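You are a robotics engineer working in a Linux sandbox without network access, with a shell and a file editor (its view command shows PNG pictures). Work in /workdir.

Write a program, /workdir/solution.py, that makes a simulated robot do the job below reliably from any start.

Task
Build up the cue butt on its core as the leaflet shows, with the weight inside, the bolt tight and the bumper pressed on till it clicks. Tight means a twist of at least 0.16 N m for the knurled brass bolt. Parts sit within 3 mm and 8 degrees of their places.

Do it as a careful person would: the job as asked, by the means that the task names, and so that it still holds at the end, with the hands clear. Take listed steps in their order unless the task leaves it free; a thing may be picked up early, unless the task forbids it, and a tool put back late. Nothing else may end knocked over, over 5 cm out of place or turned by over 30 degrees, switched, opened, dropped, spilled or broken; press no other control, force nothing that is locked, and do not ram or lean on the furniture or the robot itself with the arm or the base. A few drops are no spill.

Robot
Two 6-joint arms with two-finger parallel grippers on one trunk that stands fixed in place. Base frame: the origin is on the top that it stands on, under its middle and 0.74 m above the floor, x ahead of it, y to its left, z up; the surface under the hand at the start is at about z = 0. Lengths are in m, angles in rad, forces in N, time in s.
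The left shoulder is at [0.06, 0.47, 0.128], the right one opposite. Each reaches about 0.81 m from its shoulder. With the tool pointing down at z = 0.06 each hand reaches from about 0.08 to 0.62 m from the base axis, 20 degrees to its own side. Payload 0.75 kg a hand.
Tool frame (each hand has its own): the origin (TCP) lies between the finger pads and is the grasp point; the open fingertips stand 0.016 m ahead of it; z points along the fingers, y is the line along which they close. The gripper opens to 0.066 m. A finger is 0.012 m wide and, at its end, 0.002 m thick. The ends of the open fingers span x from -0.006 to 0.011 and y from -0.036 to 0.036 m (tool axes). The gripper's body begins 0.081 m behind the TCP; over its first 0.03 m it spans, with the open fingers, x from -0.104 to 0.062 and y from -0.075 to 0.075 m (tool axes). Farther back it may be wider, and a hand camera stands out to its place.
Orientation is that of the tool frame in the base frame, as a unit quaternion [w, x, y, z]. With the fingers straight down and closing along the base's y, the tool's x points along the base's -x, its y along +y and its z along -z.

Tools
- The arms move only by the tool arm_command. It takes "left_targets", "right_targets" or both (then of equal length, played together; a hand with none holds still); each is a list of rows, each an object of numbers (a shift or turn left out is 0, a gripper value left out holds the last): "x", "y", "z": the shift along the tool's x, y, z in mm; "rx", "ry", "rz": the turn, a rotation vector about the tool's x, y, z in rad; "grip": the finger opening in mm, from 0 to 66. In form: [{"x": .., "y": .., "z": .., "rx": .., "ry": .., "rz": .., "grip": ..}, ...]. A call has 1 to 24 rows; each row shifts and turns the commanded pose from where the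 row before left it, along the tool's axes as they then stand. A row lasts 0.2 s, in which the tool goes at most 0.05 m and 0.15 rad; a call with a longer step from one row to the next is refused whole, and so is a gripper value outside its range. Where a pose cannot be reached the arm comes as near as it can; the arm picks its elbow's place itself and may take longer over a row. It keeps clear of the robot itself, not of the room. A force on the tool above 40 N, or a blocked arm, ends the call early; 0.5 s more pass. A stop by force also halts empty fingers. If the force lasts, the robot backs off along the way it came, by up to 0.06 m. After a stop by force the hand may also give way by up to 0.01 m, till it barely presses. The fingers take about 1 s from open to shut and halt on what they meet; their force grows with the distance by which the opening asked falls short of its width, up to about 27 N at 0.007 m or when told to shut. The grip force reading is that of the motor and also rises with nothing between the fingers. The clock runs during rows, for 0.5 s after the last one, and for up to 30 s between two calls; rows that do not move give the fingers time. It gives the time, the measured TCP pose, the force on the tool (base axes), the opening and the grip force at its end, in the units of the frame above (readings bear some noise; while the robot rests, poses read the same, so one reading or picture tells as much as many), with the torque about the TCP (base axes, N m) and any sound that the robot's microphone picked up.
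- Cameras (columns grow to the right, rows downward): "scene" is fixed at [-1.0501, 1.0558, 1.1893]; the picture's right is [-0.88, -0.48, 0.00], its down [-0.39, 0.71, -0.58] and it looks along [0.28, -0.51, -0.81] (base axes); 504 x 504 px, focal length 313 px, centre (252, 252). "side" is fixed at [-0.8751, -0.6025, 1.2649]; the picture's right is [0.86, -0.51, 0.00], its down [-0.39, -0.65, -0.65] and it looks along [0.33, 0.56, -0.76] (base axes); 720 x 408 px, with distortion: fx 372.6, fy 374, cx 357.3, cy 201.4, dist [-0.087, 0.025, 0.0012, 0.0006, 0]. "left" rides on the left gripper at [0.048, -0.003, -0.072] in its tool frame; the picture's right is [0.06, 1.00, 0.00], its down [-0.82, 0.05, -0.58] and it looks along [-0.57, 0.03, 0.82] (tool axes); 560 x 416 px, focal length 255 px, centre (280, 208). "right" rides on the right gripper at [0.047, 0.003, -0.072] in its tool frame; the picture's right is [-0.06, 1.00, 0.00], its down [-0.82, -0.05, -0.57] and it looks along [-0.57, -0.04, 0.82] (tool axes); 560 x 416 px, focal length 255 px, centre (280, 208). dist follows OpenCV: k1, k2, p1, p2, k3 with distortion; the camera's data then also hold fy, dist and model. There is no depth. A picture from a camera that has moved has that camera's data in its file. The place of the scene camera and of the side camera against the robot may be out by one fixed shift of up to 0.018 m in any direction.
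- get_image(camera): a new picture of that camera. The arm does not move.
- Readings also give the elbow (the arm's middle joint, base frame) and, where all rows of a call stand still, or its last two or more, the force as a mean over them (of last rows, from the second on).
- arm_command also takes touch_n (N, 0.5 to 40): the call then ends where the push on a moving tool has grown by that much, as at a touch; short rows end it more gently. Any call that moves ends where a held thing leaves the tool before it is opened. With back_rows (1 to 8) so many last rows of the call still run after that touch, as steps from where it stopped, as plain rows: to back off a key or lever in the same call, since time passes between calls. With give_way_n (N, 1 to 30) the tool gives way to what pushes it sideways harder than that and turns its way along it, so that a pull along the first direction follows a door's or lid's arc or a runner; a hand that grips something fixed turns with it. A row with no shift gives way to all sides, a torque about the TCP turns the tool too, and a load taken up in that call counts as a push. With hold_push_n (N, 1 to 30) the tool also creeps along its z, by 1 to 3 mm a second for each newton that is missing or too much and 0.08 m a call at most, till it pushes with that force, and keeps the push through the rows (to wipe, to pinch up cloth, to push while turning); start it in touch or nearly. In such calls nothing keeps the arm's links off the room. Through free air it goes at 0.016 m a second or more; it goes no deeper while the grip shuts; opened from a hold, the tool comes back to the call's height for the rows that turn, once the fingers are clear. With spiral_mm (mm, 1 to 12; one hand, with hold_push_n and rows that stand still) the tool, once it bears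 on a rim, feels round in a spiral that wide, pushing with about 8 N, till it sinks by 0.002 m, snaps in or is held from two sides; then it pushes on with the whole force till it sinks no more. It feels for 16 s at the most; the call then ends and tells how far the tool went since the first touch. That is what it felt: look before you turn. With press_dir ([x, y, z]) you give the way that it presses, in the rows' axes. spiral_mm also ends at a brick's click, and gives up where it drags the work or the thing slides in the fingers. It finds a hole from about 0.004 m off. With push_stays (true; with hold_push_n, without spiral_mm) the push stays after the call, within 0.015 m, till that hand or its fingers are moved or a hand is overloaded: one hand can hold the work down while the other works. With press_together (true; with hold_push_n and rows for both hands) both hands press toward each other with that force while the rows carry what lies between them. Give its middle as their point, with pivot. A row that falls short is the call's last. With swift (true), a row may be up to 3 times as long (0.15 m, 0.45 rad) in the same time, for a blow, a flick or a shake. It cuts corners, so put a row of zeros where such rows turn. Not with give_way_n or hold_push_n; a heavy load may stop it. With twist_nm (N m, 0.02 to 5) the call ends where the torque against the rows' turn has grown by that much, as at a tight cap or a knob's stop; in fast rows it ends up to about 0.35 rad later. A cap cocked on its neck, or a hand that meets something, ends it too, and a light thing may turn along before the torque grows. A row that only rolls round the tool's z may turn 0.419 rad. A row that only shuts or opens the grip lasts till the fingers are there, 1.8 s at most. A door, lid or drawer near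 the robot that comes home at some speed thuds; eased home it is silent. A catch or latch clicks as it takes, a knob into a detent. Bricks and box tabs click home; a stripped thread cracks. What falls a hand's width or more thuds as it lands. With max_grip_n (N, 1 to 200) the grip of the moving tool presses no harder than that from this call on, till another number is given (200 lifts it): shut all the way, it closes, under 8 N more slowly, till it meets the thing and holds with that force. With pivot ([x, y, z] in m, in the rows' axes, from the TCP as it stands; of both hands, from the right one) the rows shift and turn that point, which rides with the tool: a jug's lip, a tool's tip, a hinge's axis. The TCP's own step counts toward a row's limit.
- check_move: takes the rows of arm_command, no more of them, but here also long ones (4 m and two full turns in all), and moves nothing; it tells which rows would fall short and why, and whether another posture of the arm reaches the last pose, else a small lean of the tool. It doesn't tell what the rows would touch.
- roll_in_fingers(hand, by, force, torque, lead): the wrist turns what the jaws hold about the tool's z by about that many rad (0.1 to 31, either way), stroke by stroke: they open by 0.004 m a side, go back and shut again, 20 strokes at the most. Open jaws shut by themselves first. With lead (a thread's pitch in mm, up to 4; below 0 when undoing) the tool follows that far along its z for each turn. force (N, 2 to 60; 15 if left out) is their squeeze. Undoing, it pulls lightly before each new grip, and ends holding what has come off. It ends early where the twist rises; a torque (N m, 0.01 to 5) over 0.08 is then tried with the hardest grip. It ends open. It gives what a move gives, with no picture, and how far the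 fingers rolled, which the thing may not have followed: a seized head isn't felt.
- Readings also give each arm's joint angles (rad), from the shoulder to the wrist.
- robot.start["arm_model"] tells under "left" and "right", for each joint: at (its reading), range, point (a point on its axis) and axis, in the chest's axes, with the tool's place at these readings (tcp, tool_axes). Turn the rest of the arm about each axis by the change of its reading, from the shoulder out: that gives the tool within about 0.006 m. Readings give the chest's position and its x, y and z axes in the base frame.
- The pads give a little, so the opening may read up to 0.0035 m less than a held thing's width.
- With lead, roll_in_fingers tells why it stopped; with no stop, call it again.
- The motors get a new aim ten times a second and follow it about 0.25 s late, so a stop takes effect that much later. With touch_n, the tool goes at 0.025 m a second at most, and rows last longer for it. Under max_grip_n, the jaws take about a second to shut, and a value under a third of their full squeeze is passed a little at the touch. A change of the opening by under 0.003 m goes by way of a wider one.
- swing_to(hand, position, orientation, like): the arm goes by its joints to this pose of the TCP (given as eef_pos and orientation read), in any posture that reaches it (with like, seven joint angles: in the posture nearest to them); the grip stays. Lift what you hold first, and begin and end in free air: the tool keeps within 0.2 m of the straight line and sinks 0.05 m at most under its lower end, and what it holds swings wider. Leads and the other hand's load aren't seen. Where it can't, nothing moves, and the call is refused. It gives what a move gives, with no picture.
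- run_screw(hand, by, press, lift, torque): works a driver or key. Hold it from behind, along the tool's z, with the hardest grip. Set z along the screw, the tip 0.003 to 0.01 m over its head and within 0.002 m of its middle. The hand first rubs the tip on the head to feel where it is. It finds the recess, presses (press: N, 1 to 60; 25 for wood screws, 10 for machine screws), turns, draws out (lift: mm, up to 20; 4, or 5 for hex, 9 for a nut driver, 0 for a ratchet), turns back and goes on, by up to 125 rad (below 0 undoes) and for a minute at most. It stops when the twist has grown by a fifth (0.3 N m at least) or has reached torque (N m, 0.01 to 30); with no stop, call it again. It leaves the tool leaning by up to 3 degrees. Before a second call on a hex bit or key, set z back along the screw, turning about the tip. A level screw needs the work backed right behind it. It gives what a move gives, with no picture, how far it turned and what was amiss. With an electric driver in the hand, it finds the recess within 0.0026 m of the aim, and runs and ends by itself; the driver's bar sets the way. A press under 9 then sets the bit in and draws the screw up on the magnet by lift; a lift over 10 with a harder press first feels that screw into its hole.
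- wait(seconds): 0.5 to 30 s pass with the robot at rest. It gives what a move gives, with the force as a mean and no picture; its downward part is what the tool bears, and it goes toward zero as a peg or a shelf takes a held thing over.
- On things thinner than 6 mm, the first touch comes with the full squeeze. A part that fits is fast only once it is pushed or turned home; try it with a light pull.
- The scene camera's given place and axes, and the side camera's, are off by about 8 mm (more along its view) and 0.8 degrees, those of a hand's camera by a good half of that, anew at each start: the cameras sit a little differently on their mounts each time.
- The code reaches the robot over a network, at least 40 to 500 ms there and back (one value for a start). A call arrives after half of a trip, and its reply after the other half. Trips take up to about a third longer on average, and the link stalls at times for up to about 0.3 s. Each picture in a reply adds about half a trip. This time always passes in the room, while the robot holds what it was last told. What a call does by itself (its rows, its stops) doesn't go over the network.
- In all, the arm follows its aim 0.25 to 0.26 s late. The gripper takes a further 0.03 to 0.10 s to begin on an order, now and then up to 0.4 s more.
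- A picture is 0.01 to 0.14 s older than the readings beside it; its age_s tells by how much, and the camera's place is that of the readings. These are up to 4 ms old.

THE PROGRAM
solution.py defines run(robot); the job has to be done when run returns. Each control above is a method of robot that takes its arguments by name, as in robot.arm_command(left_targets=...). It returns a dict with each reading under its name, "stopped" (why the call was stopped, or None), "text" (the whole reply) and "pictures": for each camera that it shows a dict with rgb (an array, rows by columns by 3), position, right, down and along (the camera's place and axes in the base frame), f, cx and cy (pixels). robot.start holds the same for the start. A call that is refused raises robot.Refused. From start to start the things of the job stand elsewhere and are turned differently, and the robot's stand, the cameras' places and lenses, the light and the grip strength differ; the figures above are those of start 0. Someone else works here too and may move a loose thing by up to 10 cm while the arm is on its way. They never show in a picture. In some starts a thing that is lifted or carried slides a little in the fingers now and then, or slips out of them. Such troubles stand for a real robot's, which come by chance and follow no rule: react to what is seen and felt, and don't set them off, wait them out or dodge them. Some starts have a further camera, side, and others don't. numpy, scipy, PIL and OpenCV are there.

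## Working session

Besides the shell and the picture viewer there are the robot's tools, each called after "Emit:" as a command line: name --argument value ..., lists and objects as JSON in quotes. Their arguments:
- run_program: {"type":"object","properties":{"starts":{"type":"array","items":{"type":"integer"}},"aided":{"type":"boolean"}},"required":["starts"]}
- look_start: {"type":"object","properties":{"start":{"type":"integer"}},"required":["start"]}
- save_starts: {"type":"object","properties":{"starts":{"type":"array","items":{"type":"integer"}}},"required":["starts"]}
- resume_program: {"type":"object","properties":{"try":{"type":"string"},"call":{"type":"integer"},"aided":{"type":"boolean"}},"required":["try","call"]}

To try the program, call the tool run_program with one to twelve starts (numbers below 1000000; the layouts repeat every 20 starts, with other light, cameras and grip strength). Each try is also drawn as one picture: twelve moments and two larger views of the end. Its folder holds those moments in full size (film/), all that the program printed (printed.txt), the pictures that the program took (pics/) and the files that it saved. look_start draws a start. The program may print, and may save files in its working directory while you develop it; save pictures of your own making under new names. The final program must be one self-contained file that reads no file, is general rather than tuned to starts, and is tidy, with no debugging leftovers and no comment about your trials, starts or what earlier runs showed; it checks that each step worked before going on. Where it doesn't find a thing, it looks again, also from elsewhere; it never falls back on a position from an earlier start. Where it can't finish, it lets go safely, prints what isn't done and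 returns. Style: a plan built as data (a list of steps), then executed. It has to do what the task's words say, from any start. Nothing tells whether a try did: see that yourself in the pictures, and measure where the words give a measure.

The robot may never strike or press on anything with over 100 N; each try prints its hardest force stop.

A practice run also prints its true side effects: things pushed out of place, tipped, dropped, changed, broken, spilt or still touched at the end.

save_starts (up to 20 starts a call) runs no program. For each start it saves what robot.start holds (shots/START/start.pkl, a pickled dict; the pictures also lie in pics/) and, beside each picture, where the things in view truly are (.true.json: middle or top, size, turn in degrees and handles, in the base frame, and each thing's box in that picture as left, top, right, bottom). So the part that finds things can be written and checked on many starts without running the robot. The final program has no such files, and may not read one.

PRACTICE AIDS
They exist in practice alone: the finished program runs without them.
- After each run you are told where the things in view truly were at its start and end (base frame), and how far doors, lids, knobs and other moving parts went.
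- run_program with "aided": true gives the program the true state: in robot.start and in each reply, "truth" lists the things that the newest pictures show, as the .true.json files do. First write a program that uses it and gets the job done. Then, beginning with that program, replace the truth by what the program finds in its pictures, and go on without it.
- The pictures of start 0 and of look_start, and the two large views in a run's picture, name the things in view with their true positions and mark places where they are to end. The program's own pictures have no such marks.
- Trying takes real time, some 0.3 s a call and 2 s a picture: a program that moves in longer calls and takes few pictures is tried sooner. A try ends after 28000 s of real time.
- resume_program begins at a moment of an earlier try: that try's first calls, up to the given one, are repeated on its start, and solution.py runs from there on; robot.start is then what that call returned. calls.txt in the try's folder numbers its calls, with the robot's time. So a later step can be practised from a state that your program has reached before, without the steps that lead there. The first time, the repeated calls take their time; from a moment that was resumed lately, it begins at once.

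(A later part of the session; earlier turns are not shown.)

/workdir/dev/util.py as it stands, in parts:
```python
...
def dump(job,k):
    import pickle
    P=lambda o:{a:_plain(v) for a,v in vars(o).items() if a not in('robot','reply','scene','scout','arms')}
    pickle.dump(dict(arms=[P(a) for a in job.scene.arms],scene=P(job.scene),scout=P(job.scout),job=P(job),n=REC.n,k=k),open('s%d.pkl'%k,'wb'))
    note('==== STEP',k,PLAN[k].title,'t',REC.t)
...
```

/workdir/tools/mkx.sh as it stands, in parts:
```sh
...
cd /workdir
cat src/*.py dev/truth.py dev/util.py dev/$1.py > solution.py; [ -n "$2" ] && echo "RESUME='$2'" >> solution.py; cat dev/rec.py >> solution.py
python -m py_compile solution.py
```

Emit:
run_program --starts '[20,25,26,29,30,31,32,33,34,35,36,42]' --aided true

```text
start 20: the program ran to its end; ended at 282 s after 85 calls; force stops 0; side effects: none; picture: runs/023_start20/film.png
truly, at the start (base frame, m): butt core holder middle [0.197, -0.026, 0.092], turned -95.0 degrees; black ring middle [0.225, 0.096, 0.02], turned -91.0 degrees; checked ring middle [0.226, 0.159, 0.021], turned -91.0 degrees; black ring middle [0.29, 0.095, 0.02], turned -91.0 degrees; brown burl sleeve middle [0.097, 0.152, 0.025], turned -20.0 degrees; black ring middle [0.221, -0.134, 0.02], turned -91.0 degrees; checked ring middle [0.22, -0.197, 0.021], turned -91.0 degrees; black ring middle [0.286, -0.135, 0.02], turned -91.0 degrees; red ring middle [0.291, 0.158, 0.02], turned -91.0 degrees; white butt cap middle [0.43, -0.309, 0.01], turned 106.0 degrees; steel balance weight middle [0.288, -0.001, 0.029], turned -99.0 degrees; knurled brass bolt middle [0.341, -0.121, 0.022], turned 49.0 degrees; rubber bumper middle [0.294, -0.185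, 0.018], turned -103.0 degrees; blue ring middle [0.247, 0.222, 0.02], turned -91.0 degrees; cue butt leaflet middle [0.54, -0.04, 0.133], turned -90.0 degrees; cue butt board middle [0.273, -0.02, 0.013], turned -91.0 degrees
truly, at the end (base frame, m): butt core holder middle [0.197, -0.026, 0.092], turned -95.0 degrees; black ring middle [0.225, 0.096, 0.02], turned -91.0 degrees; checked ring middle [0.226, 0.159, 0.021], turned -91.0 degrees; black ring middle [0.29, 0.095, 0.02], turned -91.0 degrees; brown burl sleeve middle [0.097, 0.152, 0.025], turned -20.0 degrees; black ring middle [0.221, -0.134, 0.02], turned -91.0 degrees; checked ring middle [0.22, -0.197, 0.021], turned -91.0 degrees; black ring middle [0.286, -0.135, 0.02], turned -91.0 degrees; red ring middle [0.291, 0.158, 0.02], turned -91.0 degrees; white butt cap middle [0.43, -0.309, 0.01], turned 106.0 degrees; steel balance weight middle [0.288, -0.001, 0.029], turned -99.0 degrees; knurled brass bolt middle [0.341, -0.121, 0.022], turned 49.0 degrees; rubber bumper middle [0.294, -0.185, 0.018], turned -103.0 degrees; cue butt board middle [0.273, -0.02, 0.013], turned -91.0 degrees; blue ring middle [0.247, 0.222, 0.02], turned -91.0 degrees; cue butt leaflet middle [0.54, -0.04, 0.133], turned -90.0 degrees
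Traceback (most recent call last):
  File "solution.py", line 2237, in run
    try: _run(REC)
         ~~~~^^^^^
  File "solution.py", line 2146, in run
    dump(job, number)  #dbg
    ~~~~^^^^^^^^^^^^^
  File "solution.py", line 2199, in dump
    pickle.dump(dict(arms=[P(a) for a in job.scene.arms],scene=P(job.scene),scout=P(job.scout),job=P(job),n=REC.n,k=k),open('s%d.pkl'%k,'wb'))
    ~~~~~~~~~~~^^^^^^^^^^^^^^^^^^^^^^^^^^^^^^^^^^^^^^^^^^^^^^^^^^^^^^^^^^^^^^^^^^^^^^^^^^^^^^^^^^^^^^^^^^^^^^^^^^^^^^^^^^^^^^^^^^^^^^^^^^^^^^^
_pickle.PicklingError: Can't pickle <class '<run_path>.Thing'>: import of module '<run_path>' failed

wall 764 cpu 103 calls 85 sim 282.2

start 25: the program ran to its end; ended at 650 s after 173 calls; force stops 0; side effects: none; picture: runs/023_start25/film.png
truly, at the start (base frame, m): butt core holder middle [0.21, -0.003, 0.092], turned -90.0 degrees; checked ring middle [0.177, 0.175, 0.021], turned -90.0 degrees; brown burl sleeve middle [0.138, 0.251, 0.034], turned 30.0 degrees; black ring middle [0.24, -0.118, 0.02], turned -90.0 degrees; white butt cap middle [0.185, -0.348, 0.01], turned -52.0 degrees; steel balance weight middle [0.263, -0.309, 0.02], turned 35.0 degrees; rubber bumper middle [0.304, -0.378, 0.009], turned -45.0 degrees; cue butt leaflet middle [0.443, -0.032, 0.133], turned -92.0 degrees
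truly, at the end (base frame, m): butt core holder middle [0.21, -0.003, 0.092], turned -90.0 degrees; checked ring middle [0.177, 0.175, 0.021], turned -90.0 degrees; brown burl sleeve middle [0.138, 0.251, 0.034], turned 30.0 degrees; steel balance weight middle [0.263, -0.309, 0.02], turned 35.0 degrees; rubber bumper middle [0.304, -0.378, 0.009], turned -45.0 degrees; cue butt board middle [0.225, -0.003, 0.013], turned -90.0 degrees
Traceback (most recent call last):
  File "solution.py", line 2237, in run
    try: _run(REC)
         ~~~~^^^^^
  File "solution.py", line 2146, in run
    dump(job, number)  #dbg
    ~~~~^^^^^^^^^^^^^
  File "solution.py", line 2199, in dump
    pickle.dump(dict(arms=[P(a) for a in job.scene.arms],scene=P(job.scene),scout=P(job.scout),job=P(job),n=REC.n,k=k),open('s%d.pkl'%k,'wb'))
    ~~~~~~~~~~~^^^^^^^^^^^^^^^^^^^^^^^^^^^^^^^^^^^^^^^^^^^^^^^^^^^^^^^^^^^^^^^^^^^^^^^^^^^^^^^^^^^^^^^^^^^^^^^^^^^^^^^^^^^^^^^^^^^^^^^^^^^^^^^
_pickle.PicklingError: Can't pickle <class '<run_path>.Thing'>: import of module '<run_path>' failed

wall 1462 cpu 276 calls 173 sim 649.7

start 26: the program ran to its end; ended at 324 s after 95 calls; force stops 0; side effects: none; picture: runs/023_start26/film.png
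truly, at the start (base frame, m): butt core holder middle [0.158, 0.082, 0.092], turned -90.0 degrees; black ring middle [0.123, 0.197, 0.02], turned -90.0 degrees; checked ring middle [0.124, 0.26, 0.021], turned -90.0 degrees; brown burl sleeve middle [0.167, 0.38, 0.025], turned 134.0 degrees; black ring middle [0.122, -0.033, 0.02], turned -90.0 degrees; checked ring middle [0.122, -0.096, 0.021], turned -90.0 degrees; black ring middle [0.187, -0.033, 0.02], turned -90.0 degrees; white butt cap middle [0.233, -0.183, 0.019], turned -47.0 degrees; steel balance weight middle [0.262, 0.079, 0.029], turned 124.0 degrees; knurled brass bolt middle [0.257, -0.098, 0.022], turned -44.0 degrees; rubber bumper middle [0.316, -0.146, 0.009], turned -45.0 degrees; cue butt leaflet middle [0.442, 0.158, 0.133], turned -100.0 degrees; cue butt board middle [0.173, 0.082, 0.013], turned -90.0 degrees
truly, at the end (base frame, m): butt core holder middle [0.158, 0.082, 0.092], turned -90.0 degrees; black ring middle [0.123, 0.197, 0.02], turned -90.0 degrees; checked ring middle [0.124, 0.26, 0.021], turned -90.0 degrees; black ring middle [0.188, 0.197, 0.02], turned -90.0 degrees; brown burl sleeve middle [0.167, 0.38, 0.025], turned 134.0 degrees; black ring middle [0.122, -0.033, 0.02], turned -90.0 degrees; checked ring middle [0.122, -0.096, 0.021], turned -90.0 degrees; black ring middle [0.187, -0.033, 0.02], turned -90.0 degrees; red ring middle [0.189, 0.26, 0.02], turned -90.0 degrees; white butt cap middle [0.233, -0.183, 0.019], turned -47.0 degrees; steel balance weight middle [0.262, 0.079, 0.029], turned 124.0 degrees; knurled brass bolt middle [0.257, -0.098, 0.022], turned -44.0 degrees; rubber bumper middle [0.316, -0.146, 0.009], turned -45.0 degrees;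 cue butt board middle [0.173, 0.082, 0.013], turned -90.0 degrees; cue butt leaflet middle [0.442, 0.158, 0.133], turned -100.0 degrees; blue ring middle [0.144, 0.323, 0.02], turned -90.0 degrees
Traceback (most recent call last):
  File "solution.py", line 2237, in run
    try: _run(REC)
         ~~~~^^^^^
  File "solution.py", line 2146, in run
    dump(job, number)  #dbg
    ~~~~^^^^^^^^^^^^^
  File "solution.py", line 2199, in dump
    pickle.dump(dict(arms=[P(a) for a in job.scene.arms],scene=P(job.scene),scout=P(job.scout),job=P(job),n=REC.n,k=k),open('s%d.pkl'%k,'wb'))
    ~~~~~~~~~~~^^^^^^^^^^^^^^^^^^^^^^^^^^^^^^^^^^^^^^^^^^^^^^^^^^^^^^^^^^^^^^^^^^^^^^^^^^^^^^^^^^^^^^^^^^^^^^^^^^^^^^^^^^^^^^^^^^^^^^^^^^^^^^^
_pickle.PicklingError: Can't pickle <class '<run_path>.Thing'>: import of module '<run_path>' failed

wall 868 cpu 107 calls 95 sim 323.8

start 29: the program ran to its end; ended at 363 s after 104 calls; force stops 0; side effects: none; picture: runs/023_start29/film.png
truly, at the start (base frame, m): butt core holder middle [0.153, 0.09, 0.092], turned -90.0 degrees; checked ring middle [0.118, 0.268, 0.021], turned -90.0 degrees; brown burl sleeve middle [0.017, 0.109, 0.025], turned 1.0 degrees; red ring middle [0.183, 0.268, 0.02], turned -90.0 degrees; white butt cap middle [0.137, -0.245, 0.01], turned -66.0 degrees; steel balance weight middle [0.269, 0.138, 0.02], turned 132.0 degrees; knurled brass bolt middle [0.245, 0.081, 0.022], turned 108.0 degrees; rubber bumper middle [0.029, -0.192, 0.009], turned -105.0 degrees; cue butt leaflet middle [0.422, -0.025, 0.133], turned -89.0 degrees; cue butt board middle [0.168, 0.09, 0.013], turned -90.0 degrees
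truly, at the end (base frame, m): butt core holder middle [0.153, 0.09, 0.092], turned -90.0 degrees; black ring middle [0.118, 0.205, 0.02], turned -90.0 degrees; checked ring middle [0.118, 0.268, 0.021], turned -90.0 degrees; black ring middle [0.183, 0.205, 0.02], turned -90.0 degrees; brown burl sleeve middle [0.017, 0.109, 0.025], turned 1.0 degrees; black ring middle [0.118, -0.025, 0.02], turned -90.0 degrees; black ring middle [0.183, -0.025, 0.02], turned -90.0 degrees; red ring middle [0.183, 0.268, 0.02], turned -90.0 degrees; white butt cap middle [0.137, -0.245, 0.01], turned -66.0 degrees; steel balance weight middle [0.269, 0.138, 0.02], turned 132.0 degrees; knurled brass bolt middle [0.245, 0.081, 0.022], turned 108.0 degrees; rubber bumper middle [0.029, -0.192, 0.009], turned -105.0 degrees; cue butt board middle [0.168, 0.09, 0.013], turned -90.0 degrees; cue butt leaflet middle [0.422, -0.025, 0.133], turned -89.0 degrees
Traceback (most recent call last):
  File "solution.py", line 2237, in run
    try: _run(REC)
         ~~~~^^^^^
  File "solution.py", line 2146, in run
    dump(job, number)  #dbg
    ~~~~^^^^^^^^^^^^^
  File "solution.py", line 2199, in dump
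    pickle.dump(dict(arms=[P(a) for a in job.scene.arms],scene=P(job.scene),scout=P(job.scout),job=P(job),n=REC.n,k=k),open('s%d.pkl'%k,'wb'))
    ~~~~~~~~~~~^^^^^^^^^^^^^^^^^^^^^^^^^^^^^^^^^^^^^^^^^^^^^^^^^^^^^^^^^^^^^^^^^^^^^^^^^^^^^^^^^^^^^^^^^^^^^^^^^^^^^^^^^^^^^^^^^^^^^^^^^^^^^^^
_pickle.PicklingError: Can't pickle <class '<run_path>.Thing'>: import of module '<run_path>' failed

wall 910 cpu 113 calls 104 sim 362.3

start 30: the program ran to its end; ended at 355 s after 97 calls; force stops 0; side effects: none; picture: runs/023_start30/film.png
truly, at the start (base frame, m): butt core holder middle [0.262, 0.053, 0.092], turned 168.0 degrees; black ring middle [0.268, 0.159, 0.02], turned -90.0 degrees; checked ring middle [0.268, 0.222, 0.021], turned -90.0 degrees; black ring middle [0.333, 0.159, 0.02], turned -90.0 degrees; brown burl sleeve middle [0.402, 0.009, 0.034], turned -145.0 degrees; black ring middle [0.269, -0.071, 0.02], turned -90.0 degrees; checked ring middle [0.269, -0.134, 0.021], turned -90.0 degrees; black ring middle [0.334, -0.071, 0.02], turned -90.0 degrees; red ring middle [0.333, 0.222, 0.02], turned -90.0 degrees; white butt cap middle [0.409, -0.214, 0.019], turned 12.0 degrees; steel balance weight middle [0.366, -0.27, 0.02], turned 95.0 degrees; knurled brass bolt middle [0.375, -0.239, 0.01], turned 33.0 degrees; rubber bumper middle [0.396, -0.162, 0.018], turned 178.0 degrees; cue butt board middle [0.318, 0.044, 0.013], turned -90.0 degrees; cue butt leaflet middle [0.558, -0.028, 0.133], turned -85.0 degrees; blue ring middle [0.288, 0.285, 0.02], turned -90.0 degrees
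truly, at the end (base frame, m): butt core holder middle [0.262, 0.053, 0.092], turned 168.0 degrees; black ring middle [0.268, 0.159, 0.02], turned -90.0 degrees; checked ring middle [0.268, 0.222, 0.021], turned -90.0 degrees; black ring middle [0.333, 0.159, 0.02], turned -90.0 degrees; brown burl sleeve middle [0.357, 0.037, 0.034], turned -145.0 degrees; checked ring middle [0.269, -0.134, 0.021], turned -90.0 degrees; black ring middle [0.334, -0.071, 0.02], turned -90.0 degrees; white butt cap middle [0.409, -0.214, 0.019], turned 12.0 degrees; steel balance weight middle [0.366, -0.27, 0.02], turned 95.0 degrees; knurled brass bolt middle [0.375, -0.239, 0.01], turned 33.0 degrees; rubber bumper middle [0.396, -0.162, 0.018], turned 178.0 degrees; cue butt board middle [0.318, 0.044, 0.013], turned -90.0 degrees; cue butt leaflet middle [0.558, -0.028, 0.133], turned -85.0 degrees; blue ring middle [0.288, 0.285, 0.02], turned -90.0 degrees
Traceback (most recent call last):
  File "solution.py", line 2237, in run
    try: _run(REC)
         ~~~~^^^^^
  File "solution.py", line 2146, in run
    dump(job, number)  #dbg
    ~~~~^^^^^^^^^^^^^
  File "solution.py", line 2199, in dump
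    pickle.dump(dict(arms=[P(a) for a in job.scene.arms],scene=P(job.scene),scout=P(job.scout),job=P(job),n=REC.n,k=k),open('s%d.pkl'%k,'wb'))
    ~~~~~~~~~~~^^^^^^^^^^^^^^^^^^^^^^^^^^^^^^^^^^^^^^^^^^^^^^^^^^^^^^^^^^^^^^^^^^^^^^^^^^^^^^^^^^^^^^^^^^^^^^^^^^^^^^^^^^^^^^^^^^^^^^^^^^^^^^^
_pickle.PicklingError: Can't pickle <class '<run_path>.Thing'>: import of module '<run_path>' failed

wall 1059 cpu 135 calls 97 sim 354.8

start 31: the program ran to its end; ended at 366 s after 95 calls; force stops 0; side effects: none; picture: runs/023_start31/film.png
truly, at the start (base frame, m): butt core holder middle [0.197, 0.027, 0.092], turned -90.0 degrees; black ring middle [0.168, 0.155, 0.02], turned -90.0 degrees; checked ring middle [0.168, 0.218, 0.021], turned -90.0 degrees; black ring middle [0.233, 0.155, 0.02], turned -90.0 degrees; brown burl sleeve middle [0.297, 0.153, 0.034], turned 8.0 degrees; black ring middle [0.168, -0.075, 0.02], turned -90.0 degrees; checked ring middle [0.168, -0.138, 0.021], turned -90.0 degrees; black ring middle [0.233, -0.075, 0.02], turned -90.0 degrees; red ring middle [0.233, 0.218, 0.02], turned -90.0 degrees; white butt cap middle [0.006, -0.138, 0.01], turned 35.0 degrees; steel balance weight middle [0.269, -0.166, 0.029], turned 60.0 degrees; knurled brass bolt middle [0.226, -0.279, 0.013], turned 57.0 degrees; rubber bumper middle [0.324, -0.05, 0.014], turned 133.0 degrees; cue butt leaflet middle [0.49, 0.075, 0.133], turned -86.0 degrees; cue butt board middle [0.218, 0.04, 0.013], turned -90.0 degrees; blue ring middle [0.188, 0.281, 0.02], turned -90.0 degrees
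truly, at the end (base frame, m): butt core holder middle [0.197, 0.027, 0.092], turned -90.0 degrees; black ring middle [0.168, 0.155, 0.02], turned -90.0 degrees; checked ring middle [0.168, 0.218, 0.021], turned -90.0 degrees; black ring middle [0.233, 0.155, 0.02], turned -90.0 degrees; brown burl sleeve middle [0.281, 0.094, 0.034], turned 0.0 degrees; black ring middle [0.168, -0.075, 0.02], turned -90.0 degrees; checked ring middle [0.168, -0.138, 0.021], turned -90.0 degrees; black ring middle [0.233, -0.075, 0.02], turned -90.0 degrees; red ring middle [0.233, 0.218, 0.02], turned -90.0 degrees; white butt cap middle [0.006, -0.138, 0.01], turned 35.0 degrees; steel balance weight middle [0.269, -0.166, 0.029], turned 60.0 degrees; knurled brass bolt middle [0.226, -0.279, 0.013], turned 57.0 degrees; rubber bumper middle [0.324, -0.05, 0.014], turned 133.0 degrees; cue butt board middle [0.218, 0.04, 0.013], turned -90.0 degrees; cue butt leaflet middle [0.49, 0.075, 0.133], turned -86.0 degrees; blue ring middle [0.188, 0.281, 0.02], turned -90.0 degrees
Traceback (most recent call last):
  File "solution.py", line 2237, in run
    try: _run(REC)
         ~~~~^^^^^
  File "solution.py", line 2146, in run
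    dump(job, number)  #dbg
    ~~~~^^^^^^^^^^^^^
  File "solution.py", line 2199, in dump
    pickle.dump(dict(arms=[P(a) for a in job.scene.arms],scene=P(job.scene),scout=P(job.scout),job=P(job),n=REC.n,k=k),open('s%d.pkl'%k,'wb'))
    ~~~~~~~~~~~^^^^^^^^^^^^^^^^^^^^^^^^^^^^^^^^^^^^^^^^^^^^^^^^^^^^^^^^^^^^^^^^^^^^^^^^^^^^^^^^^^^^^^^^^^^^^^^^^^^^^^^^^^^^^^^^^^^^^^^^^^^^^^^
_pickle.PicklingError: Can't pickle <class '<run_path>.Thing'>: import of module '<run_path>' failed

wall 1025 cpu 124 calls 95 sim 365.1

start 32: the program ran to its end; ended at 285 s after 85 calls; force stops 0; side effects: none; picture: runs/023_start32/film.png
truly, at the start (base frame, m): butt core holder middle [0.253, 0.04, 0.092], turned -90.0 degrees; checked ring middle [0.218, 0.218, 0.021], turned -90.0 degrees; black ring middle [0.283, 0.155, 0.02], turned -90.0 degrees; brown burl sleeve middle [0.104, 0.161, 0.025], turned 124.0 degrees; black ring middle [0.218, -0.075, 0.02], turned -90.0 degrees; checked ring middle [0.218, -0.138, 0.021], turned -90.0 degrees; black ring middle [0.283, -0.075, 0.02], turned -90.0 degrees; red ring middle [0.283, 0.218, 0.02], turned -90.0 degrees; white butt cap middle [0.102, -0.249, 0.01], turned 9.0 degrees; steel balance weight middle [0.388, 0.167, 0.02], turned 176.0 degrees; knurled brass bolt middle [0.356, -0.151, 0.022], turned 5.0 degrees; rubber bumper middle [0.268, -0.278, 0.009], turned -102.0 degrees; cue butt board middle [0.268, 0.04, 0.013], turned -90.0 degrees; cue butt leaflet middle [0.539, -0.052, 0.133], turned -92.0 degrees; blue ring middle [0.238, 0.281, 0.02], turned -90.0 degrees
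truly, at the end (base frame, m): butt core holder middle [0.253, 0.04, 0.092], turned -90.0 degrees; black ring middle [0.218, 0.155, 0.02], turned -90.0 degrees; checked ring middle [0.218, 0.218, 0.021], turned -90.0 degrees; black ring middle [0.283, 0.155, 0.02], turned -90.0 degrees; brown burl sleeve middle [0.104, 0.161, 0.025], turned 124.0 degrees; black ring middle [0.218, -0.075, 0.02], turned -90.0 degrees; checked ring middle [0.218, -0.138, 0.021], turned -90.0 degrees; black ring middle [0.283, -0.075, 0.02], turned -90.0 degrees; red ring middle [0.283, 0.218, 0.02], turned -90.0 degrees; white butt cap middle [0.102, -0.249, 0.01], turned 9.0 degrees; steel balance weight middle [0.388, 0.167, 0.02], turned 176.0 degrees; knurled brass bolt middle [0.356, -0.151, 0.022], turned 5.0 degrees; rubber bumper middle [0.268, -0.278, 0.009], turned -102.0 degrees; cue butt board middle [0.268, 0.04, 0.013], turned -90.0 degrees; cue butt leaflet middle [0.539, -0.052, 0.133], turned -92.0 degrees; blue ring middle [0.238, 0.281, 0.02], turned -90.0 degrees
Traceback (most recent call last):
  File "solution.py", line 2237, in run
    try: _run(REC)
         ~~~~^^^^^
  File "solution.py", line 2146, in run
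    dump(job, number)  #dbg
    ~~~~^^^^^^^^^^^^^
  File "solution.py", line 2199, in dump
    pickle.dump(dict(arms=[P(a) for a in job.scene.arms],scene=P(job.scene),scout=P(job.scout),job=P(job),n=REC.n,k=k),open('s%d.pkl'%k,'wb'))
    ~~~~~~~~~~~^^^^^^^^^^^^^^^^^^^^^^^^^^^^^^^^^^^^^^^^^^^^^^^^^^^^^^^^^^^^^^^^^^^^^^^^^^^^^^^^^^^^^^^^^^^^^^^^^^^^^^^^^^^^^^^^^^^^^^^^^^^^^^^
_pickle.PicklingError: Can't pickle <class '<run_path>.Thing'>: import of module '<run_path>' failed

wall 751 cpu 102 calls 85 sim 284.8

start 33: the program ran to its end; ended at 1354 s after 584 calls; force stops 0; side effects: none; picture: runs/023_start33/film.png
truly, at the start (base frame, m): butt core holder middle [0.303, 0.04, 0.092], turned -90.0 degrees; black ring middle [0.268, 0.155, 0.02], turned -90.0 degrees; checked ring middle [0.268, 0.218, 0.021], turned -90.0 degrees; black ring middle [0.333, 0.155, 0.02], turned -90.0 degrees; brown burl sleeve middle [0.138, 0.05, 0.025], turned -158.0 degrees; black ring middle [0.268, -0.075, 0.02], turned -90.0 degrees; checked ring middle [0.268, -0.138, 0.021], turned -90.0 degrees; black ring middle [0.333, -0.075, 0.02], turned -90.0 degrees; red ring middle [0.333, 0.218, 0.02], turned -90.0 degrees; white butt cap middle [0.202, 0.025, 0.01], turned 17.0 degrees; steel balance weight middle [0.436, 0.0, 0.005], turned 90.0 degrees; knurled brass bolt middle [0.201, -0.118, 0.013], turned 48.0 degrees; rubber bumper middle [0.314, -0.282, 0.009], turned -143.0 degrees; cue butt board middle [0.318, 0.04, 0.013], turned -90.0 degrees; blue ring middle [0.288, 0.281, 0.02], turned -90.0 degrees; cue butt leaflet middle [0.576, 0.133, 0.133], turned -80.0 degrees
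truly, at the end (base frame, m): butt core holder middle [0.303, 0.04, 0.092], turned -90.0 degrees; black ring middle [0.268, 0.155, 0.02], turned -90.0 degrees; checked ring middle [0.268, 0.218, 0.021], turned -90.0 degrees; black ring middle [0.333, 0.155, 0.02], turned -90.0 degrees; brown burl sleeve middle [0.138, 0.05, 0.025], turned -158.0 degrees; black ring middle [0.268, -0.075, 0.02], turned -90.0 degrees; checked ring middle [0.268, -0.138, 0.021], turned -90.0 degrees; black ring middle [0.333, -0.075, 0.02], turned -90.0 degrees; red ring middle [0.333, 0.218, 0.02], turned -90.0 degrees; white butt cap middle [0.202, 0.025, 0.01], turned 17.0 degrees; steel balance weight middle [0.436, 0.0, 0.005], turned 90.0 degrees; knurled brass bolt middle [0.201, -0.118, 0.013], turned 48.0 degrees; rubber bumper middle [0.314, -0.282, 0.009], turned -143.0 degrees; blue ring middle [0.288, 0.281, 0.02], turned -90.0 degrees
Setback (survey the bench): the board was not seen well enough
Setback (survey the bench): the board was not seen well enough
Setback (survey the bench): the board was not seen well enough
Setback (survey the bench): the board was not seen well enough
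Setback (survey the bench): the board was not seen well enough
Setback (survey the bench): the board was not seen well enough
Setback (survey the bench): the board was not seen well enough
Setback (survey the bench): the board was not seen well enough
Not done: survey the bench; slide part 1, a black ring, onto the core; slide part 2, a checked ring, onto the core; slide part 3, a black ring, onto the core; slide part 4, a sleeve, onto the core; slide part 5, a black ring, onto the core; slide part 6, a checked ring, onto the core; slide part 7, a black ring, onto the core; slide part 8, a red ring, onto the core; slide part 9, a cap, onto the core; lower the weight into the core; stand the bolt in the core; screw the bolt tight; press the bumper on; take the hands away
wall 2077 cpu 123 calls 584 sim 1353.7

start 34: the program ran to its end; ended at 298 s after 88 calls; force stops 0; side effects: none; picture: runs/023_start34/film.png
truly, at the start (base frame, m): butt core holder middle [0.303, 0.04, 0.092], turned -90.0 degrees; black ring middle [0.268, 0.155, 0.02], turned -90.0 degrees; checked ring middle [0.268, 0.218, 0.021], turned -90.0 degrees; black ring middle [0.333, 0.155, 0.02], turned -90.0 degrees; brown burl sleeve middle [0.401, 0.082, 0.034], turned 45.0 degrees; black ring middle [0.268, -0.075, 0.02], turned -90.0 degrees; checked ring middle [0.268, -0.138, 0.021], turned -90.0 degrees; black ring middle [0.333, -0.075, 0.02], turned -90.0 degrees; red ring middle [0.333, 0.218, 0.02], turned -90.0 degrees; white butt cap middle [0.344, -0.24, 0.015], turned 179.0 degrees; steel balance weight middle [0.436, -0.134, 0.005], turned 90.0 degrees; knurled brass bolt middle [0.424, -0.207, 0.013], turned -147.0 degrees; rubber bumper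 middle [0.152, -0.245, 0.009], turned 127.0 degrees; cue butt board middle [0.318, 0.04, 0.013], turned -90.0 degrees; cue butt leaflet middle [0.595, 0.012, 0.133], turned -90.0 degrees; blue ring middle [0.288, 0.281, 0.02], turned -90.0 degrees
truly, at the end (base frame, m): butt core holder middle [0.303, 0.04, 0.092], turned -90.0 degrees; black ring middle [0.268, 0.155, 0.02], turned -90.0 degrees; checked ring middle [0.268, 0.218, 0.021], turned -90.0 degrees; black ring middle [0.333, 0.155, 0.02], turned -90.0 degrees; brown burl sleeve middle [0.401, 0.082, 0.034], turned 45.0 degrees; black ring middle [0.268, -0.075, 0.02], turned -90.0 degrees; checked ring middle [0.268, -0.138, 0.021], turned -90.0 degrees; black ring middle [0.333, -0.075, 0.02], turned -90.0 degrees; red ring middle [0.333, 0.218, 0.02], turned -90.0 degrees; white butt cap middle [0.344, -0.24, 0.015], turned 179.0 degrees; steel balance weight middle [0.436, -0.134, 0.005], turned 90.0 degrees; knurled brass bolt middle [0.424, -0.207, 0.013], turned -147.0 degrees; rubber bumper middle [0.152, -0.245, 0.009], turned 127.0 degrees; cue butt board middle [0.318, 0.04, 0.013], turned -90.0 degrees; cue butt leaflet middle [0.595, 0.012, 0.133], turned -90.0 degrees
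Traceback (most recent call last):
  File "solution.py", line 2237, in run
    try: _run(REC)
         ~~~~^^^^^
  File "solution.py", line 2146, in run
    dump(job, number)  #dbg
    ~~~~^^^^^^^^^^^^^
  File "solution.py", line 2199, in dump
    pickle.dump(dict(arms=[P(a) for a in job.scene.arms],scene=P(job.scene),scout=P(job.scout),job=P(job),n=REC.n,k=k),open('s%d.pkl'%k,'wb'))
    ~~~~~~~~~~~^^^^^^^^^^^^^^^^^^^^^^^^^^^^^^^^^^^^^^^^^^^^^^^^^^^^^^^^^^^^^^^^^^^^^^^^^^^^^^^^^^^^^^^^^^^^^^^^^^^^^^^^^^^^^^^^^^^^^^^^^^^^^^^
_pickle.PicklingError: Can't pickle <class '<run_path>.Thing'>: import of module '<run_path>' failed

wall 858 cpu 111 calls 88 sim 298.0

start 35: the program ran to its end; ended at 343 s after 100 calls; force stops 0; side effects: none; picture: runs/023_start35/film.png
truly, at the start (base frame, m): butt core holder middle [0.303, 0.04, 0.092], turned -90.0 degrees; black ring middle [0.268, 0.155, 0.02], turned -90.0 degrees; checked ring middle [0.268, 0.218, 0.021], turned -90.0 degrees; black ring middle [0.333, 0.155, 0.02], turned -90.0 degrees; brown burl sleeve middle [0.544, 0.319, 0.025], turned -159.0 degrees; black ring middle [0.268, -0.075, 0.02], turned -90.0 degrees; checked ring middle [0.268, -0.138, 0.021], turned -90.0 degrees; black ring middle [0.333, -0.075, 0.02], turned -90.0 degrees; red ring middle [0.333, 0.218, 0.02], turned -90.0 degrees; white butt cap middle [0.421, 0.117, 0.016], turned -180.0 degrees; steel balance weight middle [0.378, -0.048, 0.029], turned -105.0 degrees; knurled brass bolt middle [0.245, -0.276, 0.013], turned -179.0 degrees; rubber bumper middle [0.15, -0.008, 0.009], turned -167.0 degrees; blue ring middle [0.288, 0.281, 0.02], turned -90.0 degrees; cue butt board middle [0.318, 0.04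, 0.013], turned -90.0 degrees; cue butt leaflet middle [0.597, 0.035, 0.133], turned -82.0 degrees
truly, at the end (base frame, m): butt core holder middle [0.303, 0.04, 0.092], turned -90.0 degrees; black ring middle [0.268, 0.155, 0.02], turned -90.0 degrees; checked ring middle [0.268, 0.218, 0.021], turned -90.0 degrees; black ring middle [0.333, 0.155, 0.02], turned -90.0 degrees; brown burl sleeve middle [0.544, 0.319, 0.025], turned -159.0 degrees; black ring middle [0.268, -0.075, 0.02], turned -90.0 degrees; checked ring middle [0.268, -0.138, 0.021], turned -90.0 degrees; red ring middle [0.333, 0.218, 0.02], turned -90.0 degrees; white butt cap middle [0.421, 0.117, 0.016], turned -180.0 degrees; steel balance weight middle [0.378, -0.048, 0.029], turned -105.0 degrees; knurled brass bolt middle [0.245, -0.276, 0.013], turned -179.0 degrees; rubber bumper middle [0.09, -0.026, 0.009], turned -155.0 degrees; cue butt board middle [0.318, 0.04, 0.013], turned -90.0 degrees; blue ring middle [0.288, 0.281, 0.02], turned -90.0 degrees
Traceback (most recent call last):
  File "solution.py", line 2237, in run
    try: _run(REC)
         ~~~~^^^^^
  File "solution.py", line 2146, in run
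    dump(job, number)  #dbg
    ~~~~^^^^^^^^^^^^^
  File "solution.py", line 2199, in dump
    pickle.dump(dict(arms=[P(a) for a in job.scene.arms],scene=P(job.scene),scout=P(job.scout),job=P(job),n=REC.n,k=k),open('s%d.pkl'%k,'wb'))
    ~~~~~~~~~~~^^^^^^^^^^^^^^^^^^^^^^^^^^^^^^^^^^^^^^^^^^^^^^^^^^^^^^^^^^^^^^^^^^^^^^^^^^^^^^^^^^^^^^^^^^^^^^^^^^^^^^^^^^^^^^^^^^^^^^^^^^^^^^^
_pickle.PicklingError: Can't pickle <class '<run_path>.Thing'>: import of module '<run_path>' failed

wall 954 cpu 131 calls 100 sim 342.4

start 36: the program ran to its end; ended at 302 s after 88 calls; force stops 0; side effects: none; picture: runs/023_start36/film.png
truly, at the start (base frame, m): butt core holder middle [0.203, -0.06, 0.092], turned -90.0 degrees; black ring middle [0.233, 0.055, 0.02], turned -90.0 degrees; brown burl sleeve middle [0.354, 0.019, 0.015], turned -177.0 degrees; black ring middle [0.168, -0.175, 0.02], turned -90.0 degrees; checked ring middle [0.168, -0.238, 0.021], turned -90.0 degrees; black ring middle [0.233, -0.175, 0.02], turned -90.0 degrees; white butt cap middle [0.114, -0.204, 0.016], turned -59.0 degrees; knurled brass bolt middle [0.285, -0.393, 0.013], turned 106.0 degrees; rubber bumper middle [0.294, -0.34, 0.014], turned -50.0 degrees; cue butt leaflet middle [0.5, -0.074, 0.133], turned -93.0 degrees; blue ring middle [0.188, 0.181, 0.02], turned -90.0 degrees
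truly, at the end (base frame, m): butt core holder middle [0.203, -0.06, 0.092], turned -90.0 degrees; black ring middle [0.168, 0.055, 0.02], turned -90.0 degrees; checked ring middle [0.168, 0.118, 0.021], turned -90.0 degrees; black ring middle [0.233, 0.055, 0.02], turned -90.0 degrees; brown burl sleeve middle [0.354, 0.019, 0.015], turned -177.0 degrees; black ring middle [0.168, -0.175, 0.02], turned -90.0 degrees; checked ring middle [0.168, -0.238, 0.021], turned -90.0 degrees; black ring middle [0.233, -0.175, 0.02], turned -90.0 degrees; red ring middle [0.233, 0.118, 0.02], turned -90.0 degrees; white butt cap middle [0.114, -0.204, 0.016], turned -59.0 degrees; steel balance weight middle [0.281, 0.026, 0.029], turned -55.0 degrees; knurled brass bolt middle [0.285, -0.393, 0.013], turned 106.0 degrees; rubber bumper middle [0.294, -0.34, 0.014], turned -50.0 degrees; cue butt board middle [0.218, -0.06, 0.013], turned -90.0 degrees; blue ring middle [0.188, 0.181, 0.02], turned -90.0 degrees; cue butt leaflet middle [0.5, -0.074, 0.133], turned -93.0 degrees
Traceback (most recent call last):
  File "solution.py", line 2237, in run
    try: _run(REC)
         ~~~~^^^^^
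  File "solution.py", line 2146, in run
    dump(job, number)  #dbg
    ~~~~^^^^^^^^^^^^^
  File "solution.py", line 2199, in dump
    pickle.dump(dict(arms=[P(a) for a in job.scene.arms],scene=P(job.scene),scout=P(job.scout),job=P(job),n=REC.n,k=k),open('s%d.pkl'%k,'wb'))
    ~~~~~~~~~~~^^^^^^^^^^^^^^^^^^^^^^^^^^^^^^^^^^^^^^^^^^^^^^^^^^^^^^^^^^^^^^^^^^^^^^^^^^^^^^^^^^^^^^^^^^^^^^^^^^^^^^^^^^^^^^^^^^^^^^^^^^^^^^^
_pickle.PicklingError: Can't pickle <class '<run_path>.Thing'>: import of module '<run_path>' failed

wall 829 cpu 102 calls 88 sim 301.9

start 42: the program ran to its end; ended at 300 s after 85 calls; force stops 0; side effects: none; picture: runs/023_start42/film.png
truly, at the start (base frame, m): butt core holder middle [0.303, 0.04, 0.092], turned -90.0 degrees; black ring middle [0.268, 0.155, 0.02], turned -90.0 degrees; checked ring middle [0.268, 0.218, 0.021], turned -90.0 degrees; black ring middle [0.333, 0.155, 0.02], turned -90.0 degrees; brown burl sleeve middle [0.338, 0.379, 0.025], turned -156.0 degrees; black ring middle [0.268, -0.075, 0.02], turned -90.0 degrees; checked ring middle [0.268, -0.138, 0.021], turned -90.0 degrees; black ring middle [0.333, -0.075, 0.02], turned -90.0 degrees; red ring middle [0.333, 0.218, 0.02], turned -90.0 degrees; white butt cap middle [0.407, 0.011, 0.019], turned -1.0 degrees; steel balance weight middle [0.421, 0.235, 0.02], turned 113.0 degrees; knurled brass bolt middle [0.391, -0.241, 0.013], turned -85.0 degrees; rubber bumper middle [0.161, 0.07, 0.009], turned 70.0 degrees; blue ring middle [0.288, 0.281, 0.02], turned -90.0 degrees; cue butt board middle [0.318, 0.04, 0.013], turned -90.0 degrees; cue butt leaflet middle [0.604, 0.026, 0.133], turned -84.0 degrees
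truly, at the end (base frame, m): butt core holder middle [0.303, 0.04, 0.092], turned -90.0 degrees; black ring middle [0.268, 0.155, 0.02], turned -90.0 degrees; checked ring middle [0.268, 0.218, 0.021], turned -90.0 degrees; black ring middle [0.333, 0.155, 0.02], turned -90.0 degrees; brown burl sleeve middle [0.338, 0.379, 0.025], turned -156.0 degrees; black ring middle [0.268, -0.075, 0.02], turned -90.0 degrees; checked ring middle [0.268, -0.138, 0.021], turned -90.0 degrees; black ring middle [0.333, -0.075, 0.02], turned -90.0 degrees; red ring middle [0.333, 0.218, 0.02], turned -90.0 degrees; white butt cap middle [0.407, 0.011, 0.019], turned -1.0 degrees; steel balance weight middle [0.421, 0.235, 0.02], turned 113.0 degrees; knurled brass bolt middle [0.391, -0.241, 0.013], turned -85.0 degrees; rubber bumper middle [0.161, 0.07, 0.009], turned 70.0 degrees; cue butt leaflet middle [0.604, 0.026, 0.133], turned -84.0 degrees; cue butt board middle [0.318, 0.04, 0.013], turned -90.0 degrees; blue ring middle [0.288, 0.281, 0.02], turned -90.0 degrees
Traceback (most recent call last):
  File "solution.py", line 2237, in run
    try: _run(REC)
         ~~~~^^^^^
  File "solution.py", line 2146, in run
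    dump(job, number)  #dbg
    ~~~~^^^^^^^^^^^^^
  File "solution.py", line 2199, in dump
    pickle.dump(dict(arms=[P(a) for a in job.scene.arms],scene=P(job.scene),scout=P(job.scout),job=P(job),n=REC.n,k=k),open('s%d.pkl'%k,'wb'))
    ~~~~~~~~~~~^^^^^^^^^^^^^^^^^^^^^^^^^^^^^^^^^^^^^^^^^^^^^^^^^^^^^^^^^^^^^^^^^^^^^^^^^^^^^^^^^^^^^^^^^^^^^^^^^^^^^^^^^^^^^^^^^^^^^^^^^^^^^^^
_pickle.PicklingError: Can't pickle <class '<run_path>.Thing'>: import of module '<run_path>' failed

wall 786 cpu 99 calls 85 sim 299.7
```

```bash
cd /workdir; python - <<'EOF'
s=open('dev/util.py').read()
s=s.replace("if a not in('robot','reply','scene','scout','arms')}","if a not in('robot','reply','scene','scout','arms','finds')}")
s=s.replace("    pickle.dump(dict(arms","    with suppress(Exception): pickle.dump(dict(arms")
open('dev/util.py','w').write(s)
EOF
head -30 runs/023_start33/notes.txt | cut -c1-200; cat tools/t30.py tools/t32.py; for s in 20 25 26 29 30 31 32 34 35 36 42; do echo == $s; grep -E "calibrated|accepted|SETBACK|LOOK" runs/023_start$s/notes.txt | cut -c1-120; done
```

```text
0 ==== STEP 0 survey the bench t 0
26 mount 1.00 [0.0 7.0 -1.3]
50 mount 1.00 [7.1 -1.7 -6.9]
53 board view right 8
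57 board view left 1
60 board view left 1
63 board view left 1
66 board view left 1
68 board view left 0
71 board view left 1
71 SETBACK survey the bench Setback('the board was not seen well enough')
98 mount 1.00 [0.0 7.0 -1.3]
122 mount 1.00 [7.2 -1.7 -6.9]
125 board view right 8
130 board view left 1
133 board view left 1
135 board view left 1
137 board view left 1
140 board view left 0
142 board view left 1
142 SETBACK survey the bench Setback('the board was not seen well enough')
170 mount 1.00 [0.0 7.0 -1.2]
194 mount 1.00 [7.2 -1.8 -6.9]
198 board view right 8
201 board view right 7
206 board view left 1
208 board view left 1
211 board view left 1
213 board view left 1
215 board view left 0
from replay import *
R=Replay(sys.argv[1]); ims=[]
for n in map(int,sys.argv[2:]):
    for c,p in R.res(n)['pictures'].items(): ims.append(p['rgb'])
tile(ims,2)
from replay import *
def views_of(d,k,pred):
    R,job=job_at(d,k); arms={a.side:a for a in job.scene.arms}; out=[]
    for e in R.log[1:]:
        if 'left_width' in e['res']:
            for a in arms.values(): a.note(e['res'])
        if e['kind']=='get_image' and pred(e):
            c=e['args']['camera']; arms[c].load=None; v=View(arms[c],R.res(e['n'])['pictures'][c]); v.n=e['n']; v.tag=e['tag']; v.truth=e['res'].get('truth'); out.append(v)
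    return job,out
if __name__=='__main__':
    ims=[]
    for d in('019_start4','019_start12','019_start10'):
        job,V=views_of(d,1,lambda e:e['tag']==('examine','bumper')); b=job.scene.find('bumper')[0]
        for v in V:
            if length(v.eye-b.middle)<.22:
                im=show(b,v,80,4,mark=False); ims.append(255*(im/255)**.7)
    tile(ims,4)
== 20
57 calibrated left 8 0.65 [0.6 0.4 -0.3 0.2 1.1 -2.5] [-0.5 -0.6 -1.2]
57 calibrated right 6 0.64 [1.5 0.2 -0.2 -3.0 -1.7 -3.3] [0.4 -0.2 -0.4]
61 accepted bumper 0.68 err[3 1 -0]T0
67 accepted sleeve 0.43 err[-2 -1 1]T0
73 accepted cap 0.78 err[5 3 -1]T0
78 accepted bolt 0.63 err[3 1 1]T0
85 accepted weight 0.63 err[2 1 2]T0
== 25
50 calibrated left 7 0.70 [-0.5 -0.3 0.2 0.4 -2.3 -2.3] [0.8 -0.1 0.5]
50 calibrated right 6 0.59 [-1.2 -0.2 0.1 2.1 0.2 -3.3] [1.2 0.2 -1.6]
54 accepted bumper 0.72 err[-0 -0 -1]T0
59 accepted cap 0.78 err[1 0 1]T0
63 accepted weight 0.57 err[1 -1 0]T0
68 accepted bolt 0.55 err[3 0 1]T0
161 LOOK FAILED right [374.1 -89.7 216.2]
162 LOOK FAILED left [301.1 14.9 215.4]
163 LOOK FAILED right [345.1 -108.7 216.2]
164 LOOK FAILED right [273.9 -0.3 216.2]
165 LOOK FAILED right [374.1 -89.7 216.2]
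166 LOOK FAILED left [301.1 14.9 215.4]
167 LOOK FAILED right [345.1 -108.7 216.2]
168 LOOK FAILED right [273.9 -0.3 216.2]
169 LOOK FAILED left [186.9 76.6 215.4]
170 LOOK FAILED left [175.4 88.8 215.4]
171 LOOK FAILED right [71.3 17.9 216.2]
172 LOOK FAILED left [198.3 28.9 215.4]
== 26
66 calibrated left 6 0.62 [0.1 -0.0 0.4 1.4 1.6 -1.8] [0.1 0.4 -0.8]
66 calibrated right 6 0.62 [0.7 0.1 0.1 -0.2 -1.3 1.5] [1.3 0.3 -1.8]
72 accepted bumper 0.69 err[-0 3 -2]T0
78 accepted sleeve 0.65 err[-6 2 -1]T0
84 accepted cap 0.76 err[1 2 -0]T0
88 accepted bolt 0.56 err[-1 2 -1]T0
95 accepted weight 0.56 err[-3 2 1]T0
== 29
74 calibrated left 6 0.65 [-0.8 -0.0 -0.5 1.2 -0.4 0.5] [1.2 0.1 0.5]
74 calibrated right 6 0.66 [0.5 0.0 -0.2 -2.8 1.2 -0.0] [0.3 -0.7 -0.2]
82 accepted bumper 0.65 err[-2 0 -2]T0
86 accepted cap 0.67 err[-2 -0 -0]T0
94 accepted sleeve 0.71 err[2 1 -0]T0
100 accepted weight 0.64 err[2 -1 1]T0
104 accepted bolt 0.58 err[1 -1 1]T0
== 30
53 calibrated left 8 0.68 [-0.3 0.6 -0.3 2.6 -0.1 -0.4] [0.8 -0.0 -0.9]
53 calibrated right 6 0.67 [0.4 0.2 -0.4 0.7 -2.3 2.3] [1.2 -0.2 -0.8]
67 accepted bumper 0.72 err[6 4 -1]T0
72 accepted cap 0.81 err[7 5 -0]T0
76 accepted bolt 0.60 err[7 5 -1]T62
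80 accepted weight 0.64 err[7 4 -0]T0
97 accepted sleeve 0.76 err[4 4 0]T0
== 31
53 calibrated left 7 0.67 [1.5 -0.7 0.0 -4.0 1.0 -1.2] [0.9 -0.0 -0.0]
53 calibrated right 6 0.63 [0.6 -0.1 -0.0 -1.8 0.3 -0.9] [0.4 -0.4 -0.6]
61 accepted bumper 0.53 err[-1 -2 2]T23
73 accepted cap 0.80 err[-0 -2 1]T0
78 accepted bolt 0.58 err[-1 -2 1]T0
83 accepted weight 0.67 err[-0 -2 1]T0
95 accepted sleeve 0.76 err[-1 -2 1]T0
== 32
53 calibrated left 8 0.68 [-0.8 0.2 -0.1 3.4 1.7 -0.6] [-0.6 -1.0 -0.7]
53 calibrated right 6 0.65 [0.6 -0.1 -0.2 -1.2 1.0 -2.2] [1.3 -0.2 -0.4]
58 accepted bumper 0.70 err[-2 1 -1]T0
65 accepted sleeve 0.54 err[-6 2 0]T0
72 accepted cap 0.79 err[-3 -0 0]T0
79 accepted weight 0.61 err[-5 3 2]T0
85 accepted bolt 0.60 err[-3 0 0]T0
== 34
66 calibrated left 6 0.63 [-0.8 0.0 -0.1 2.2 -2.0 0.6] [1.3 -0.2 -0.4]
66 calibrated right 6 0.63 [0.6 0.3 -0.8 -2.4 -1.0 -0.2] [0.2 0.3 -0.3]
70 accepted sleeve 0.64 err[7 0 0]T0
76 accepted bumper 0.68 err[8 1 -3]T0
80 accepted cap 0.78 err[8 -1 1]T25
84 accepted weight 0.42 err[8 -2 -0]T90
88 accepted bolt 0.47 err[7 -0 1]T0
== 35
55 calibrated left 6 0.64 [0.8 -0.3 0.0 -2.1 -0.8 -1.3] [1.0 0.8 -0.2]
55 calibrated right 6 0.67 [0.7 0.3 -0.4 -1.7 -1.0 1.0] [1.1 0.1 -0.5]
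67 accepted cap 0.62 err[4 -1 1]T28
72 accepted sleeve 0.53 err[3 0 2]T0
78 accepted bolt 0.74 err[4 1 -0]T180
83 accepted weight 0.67 err[4 -0 0]T0
100 accepted bumper 0.61 err[4 -1 1]T0
== 36
56 calibrated left 6 0.67 [0.8 0.1 0.3 -0.3 1.1 0.1] [0.5 0.4 -1.5]
56 calibrated right 6 0.68 [0.7 -0.2 -0.1 -0.2 -1.5 -1.4] [0.5 0.2 -0.2]
64 accepted sleeve 0.62 err[0 4 2]T90
69 accepted bumper 0.60 err[5 2 -1]T24
74 accepted cap 0.88 err[3 1 1]T26
79 accepted bolt 0.57 err[5 2 1]T0
88 accepted weight 0.66 err[0 2 1]T0
== 42
53 calibrated left 8 0.66 [-0.8 0.3 0.2 2.7 0.9 1.5] [0.8 0.3 -1.7]
53 calibrated right 6 0.66 [-1.5 -0.5 -0.1 4.4 1.8 -2.2] [1.0 -0.5 0.7]
61 accepted bumper 0.54 err[-5 3 -0]T0
66 accepted sleeve 0.76 err[-5 2 -1]T0
74 accepted cap 0.74 err[-4 2 1]T0
80 accepted weight 0.50 err[-5 2 -1]T0
85 accepted bolt 0.49 err[-5 3 2]T0
```

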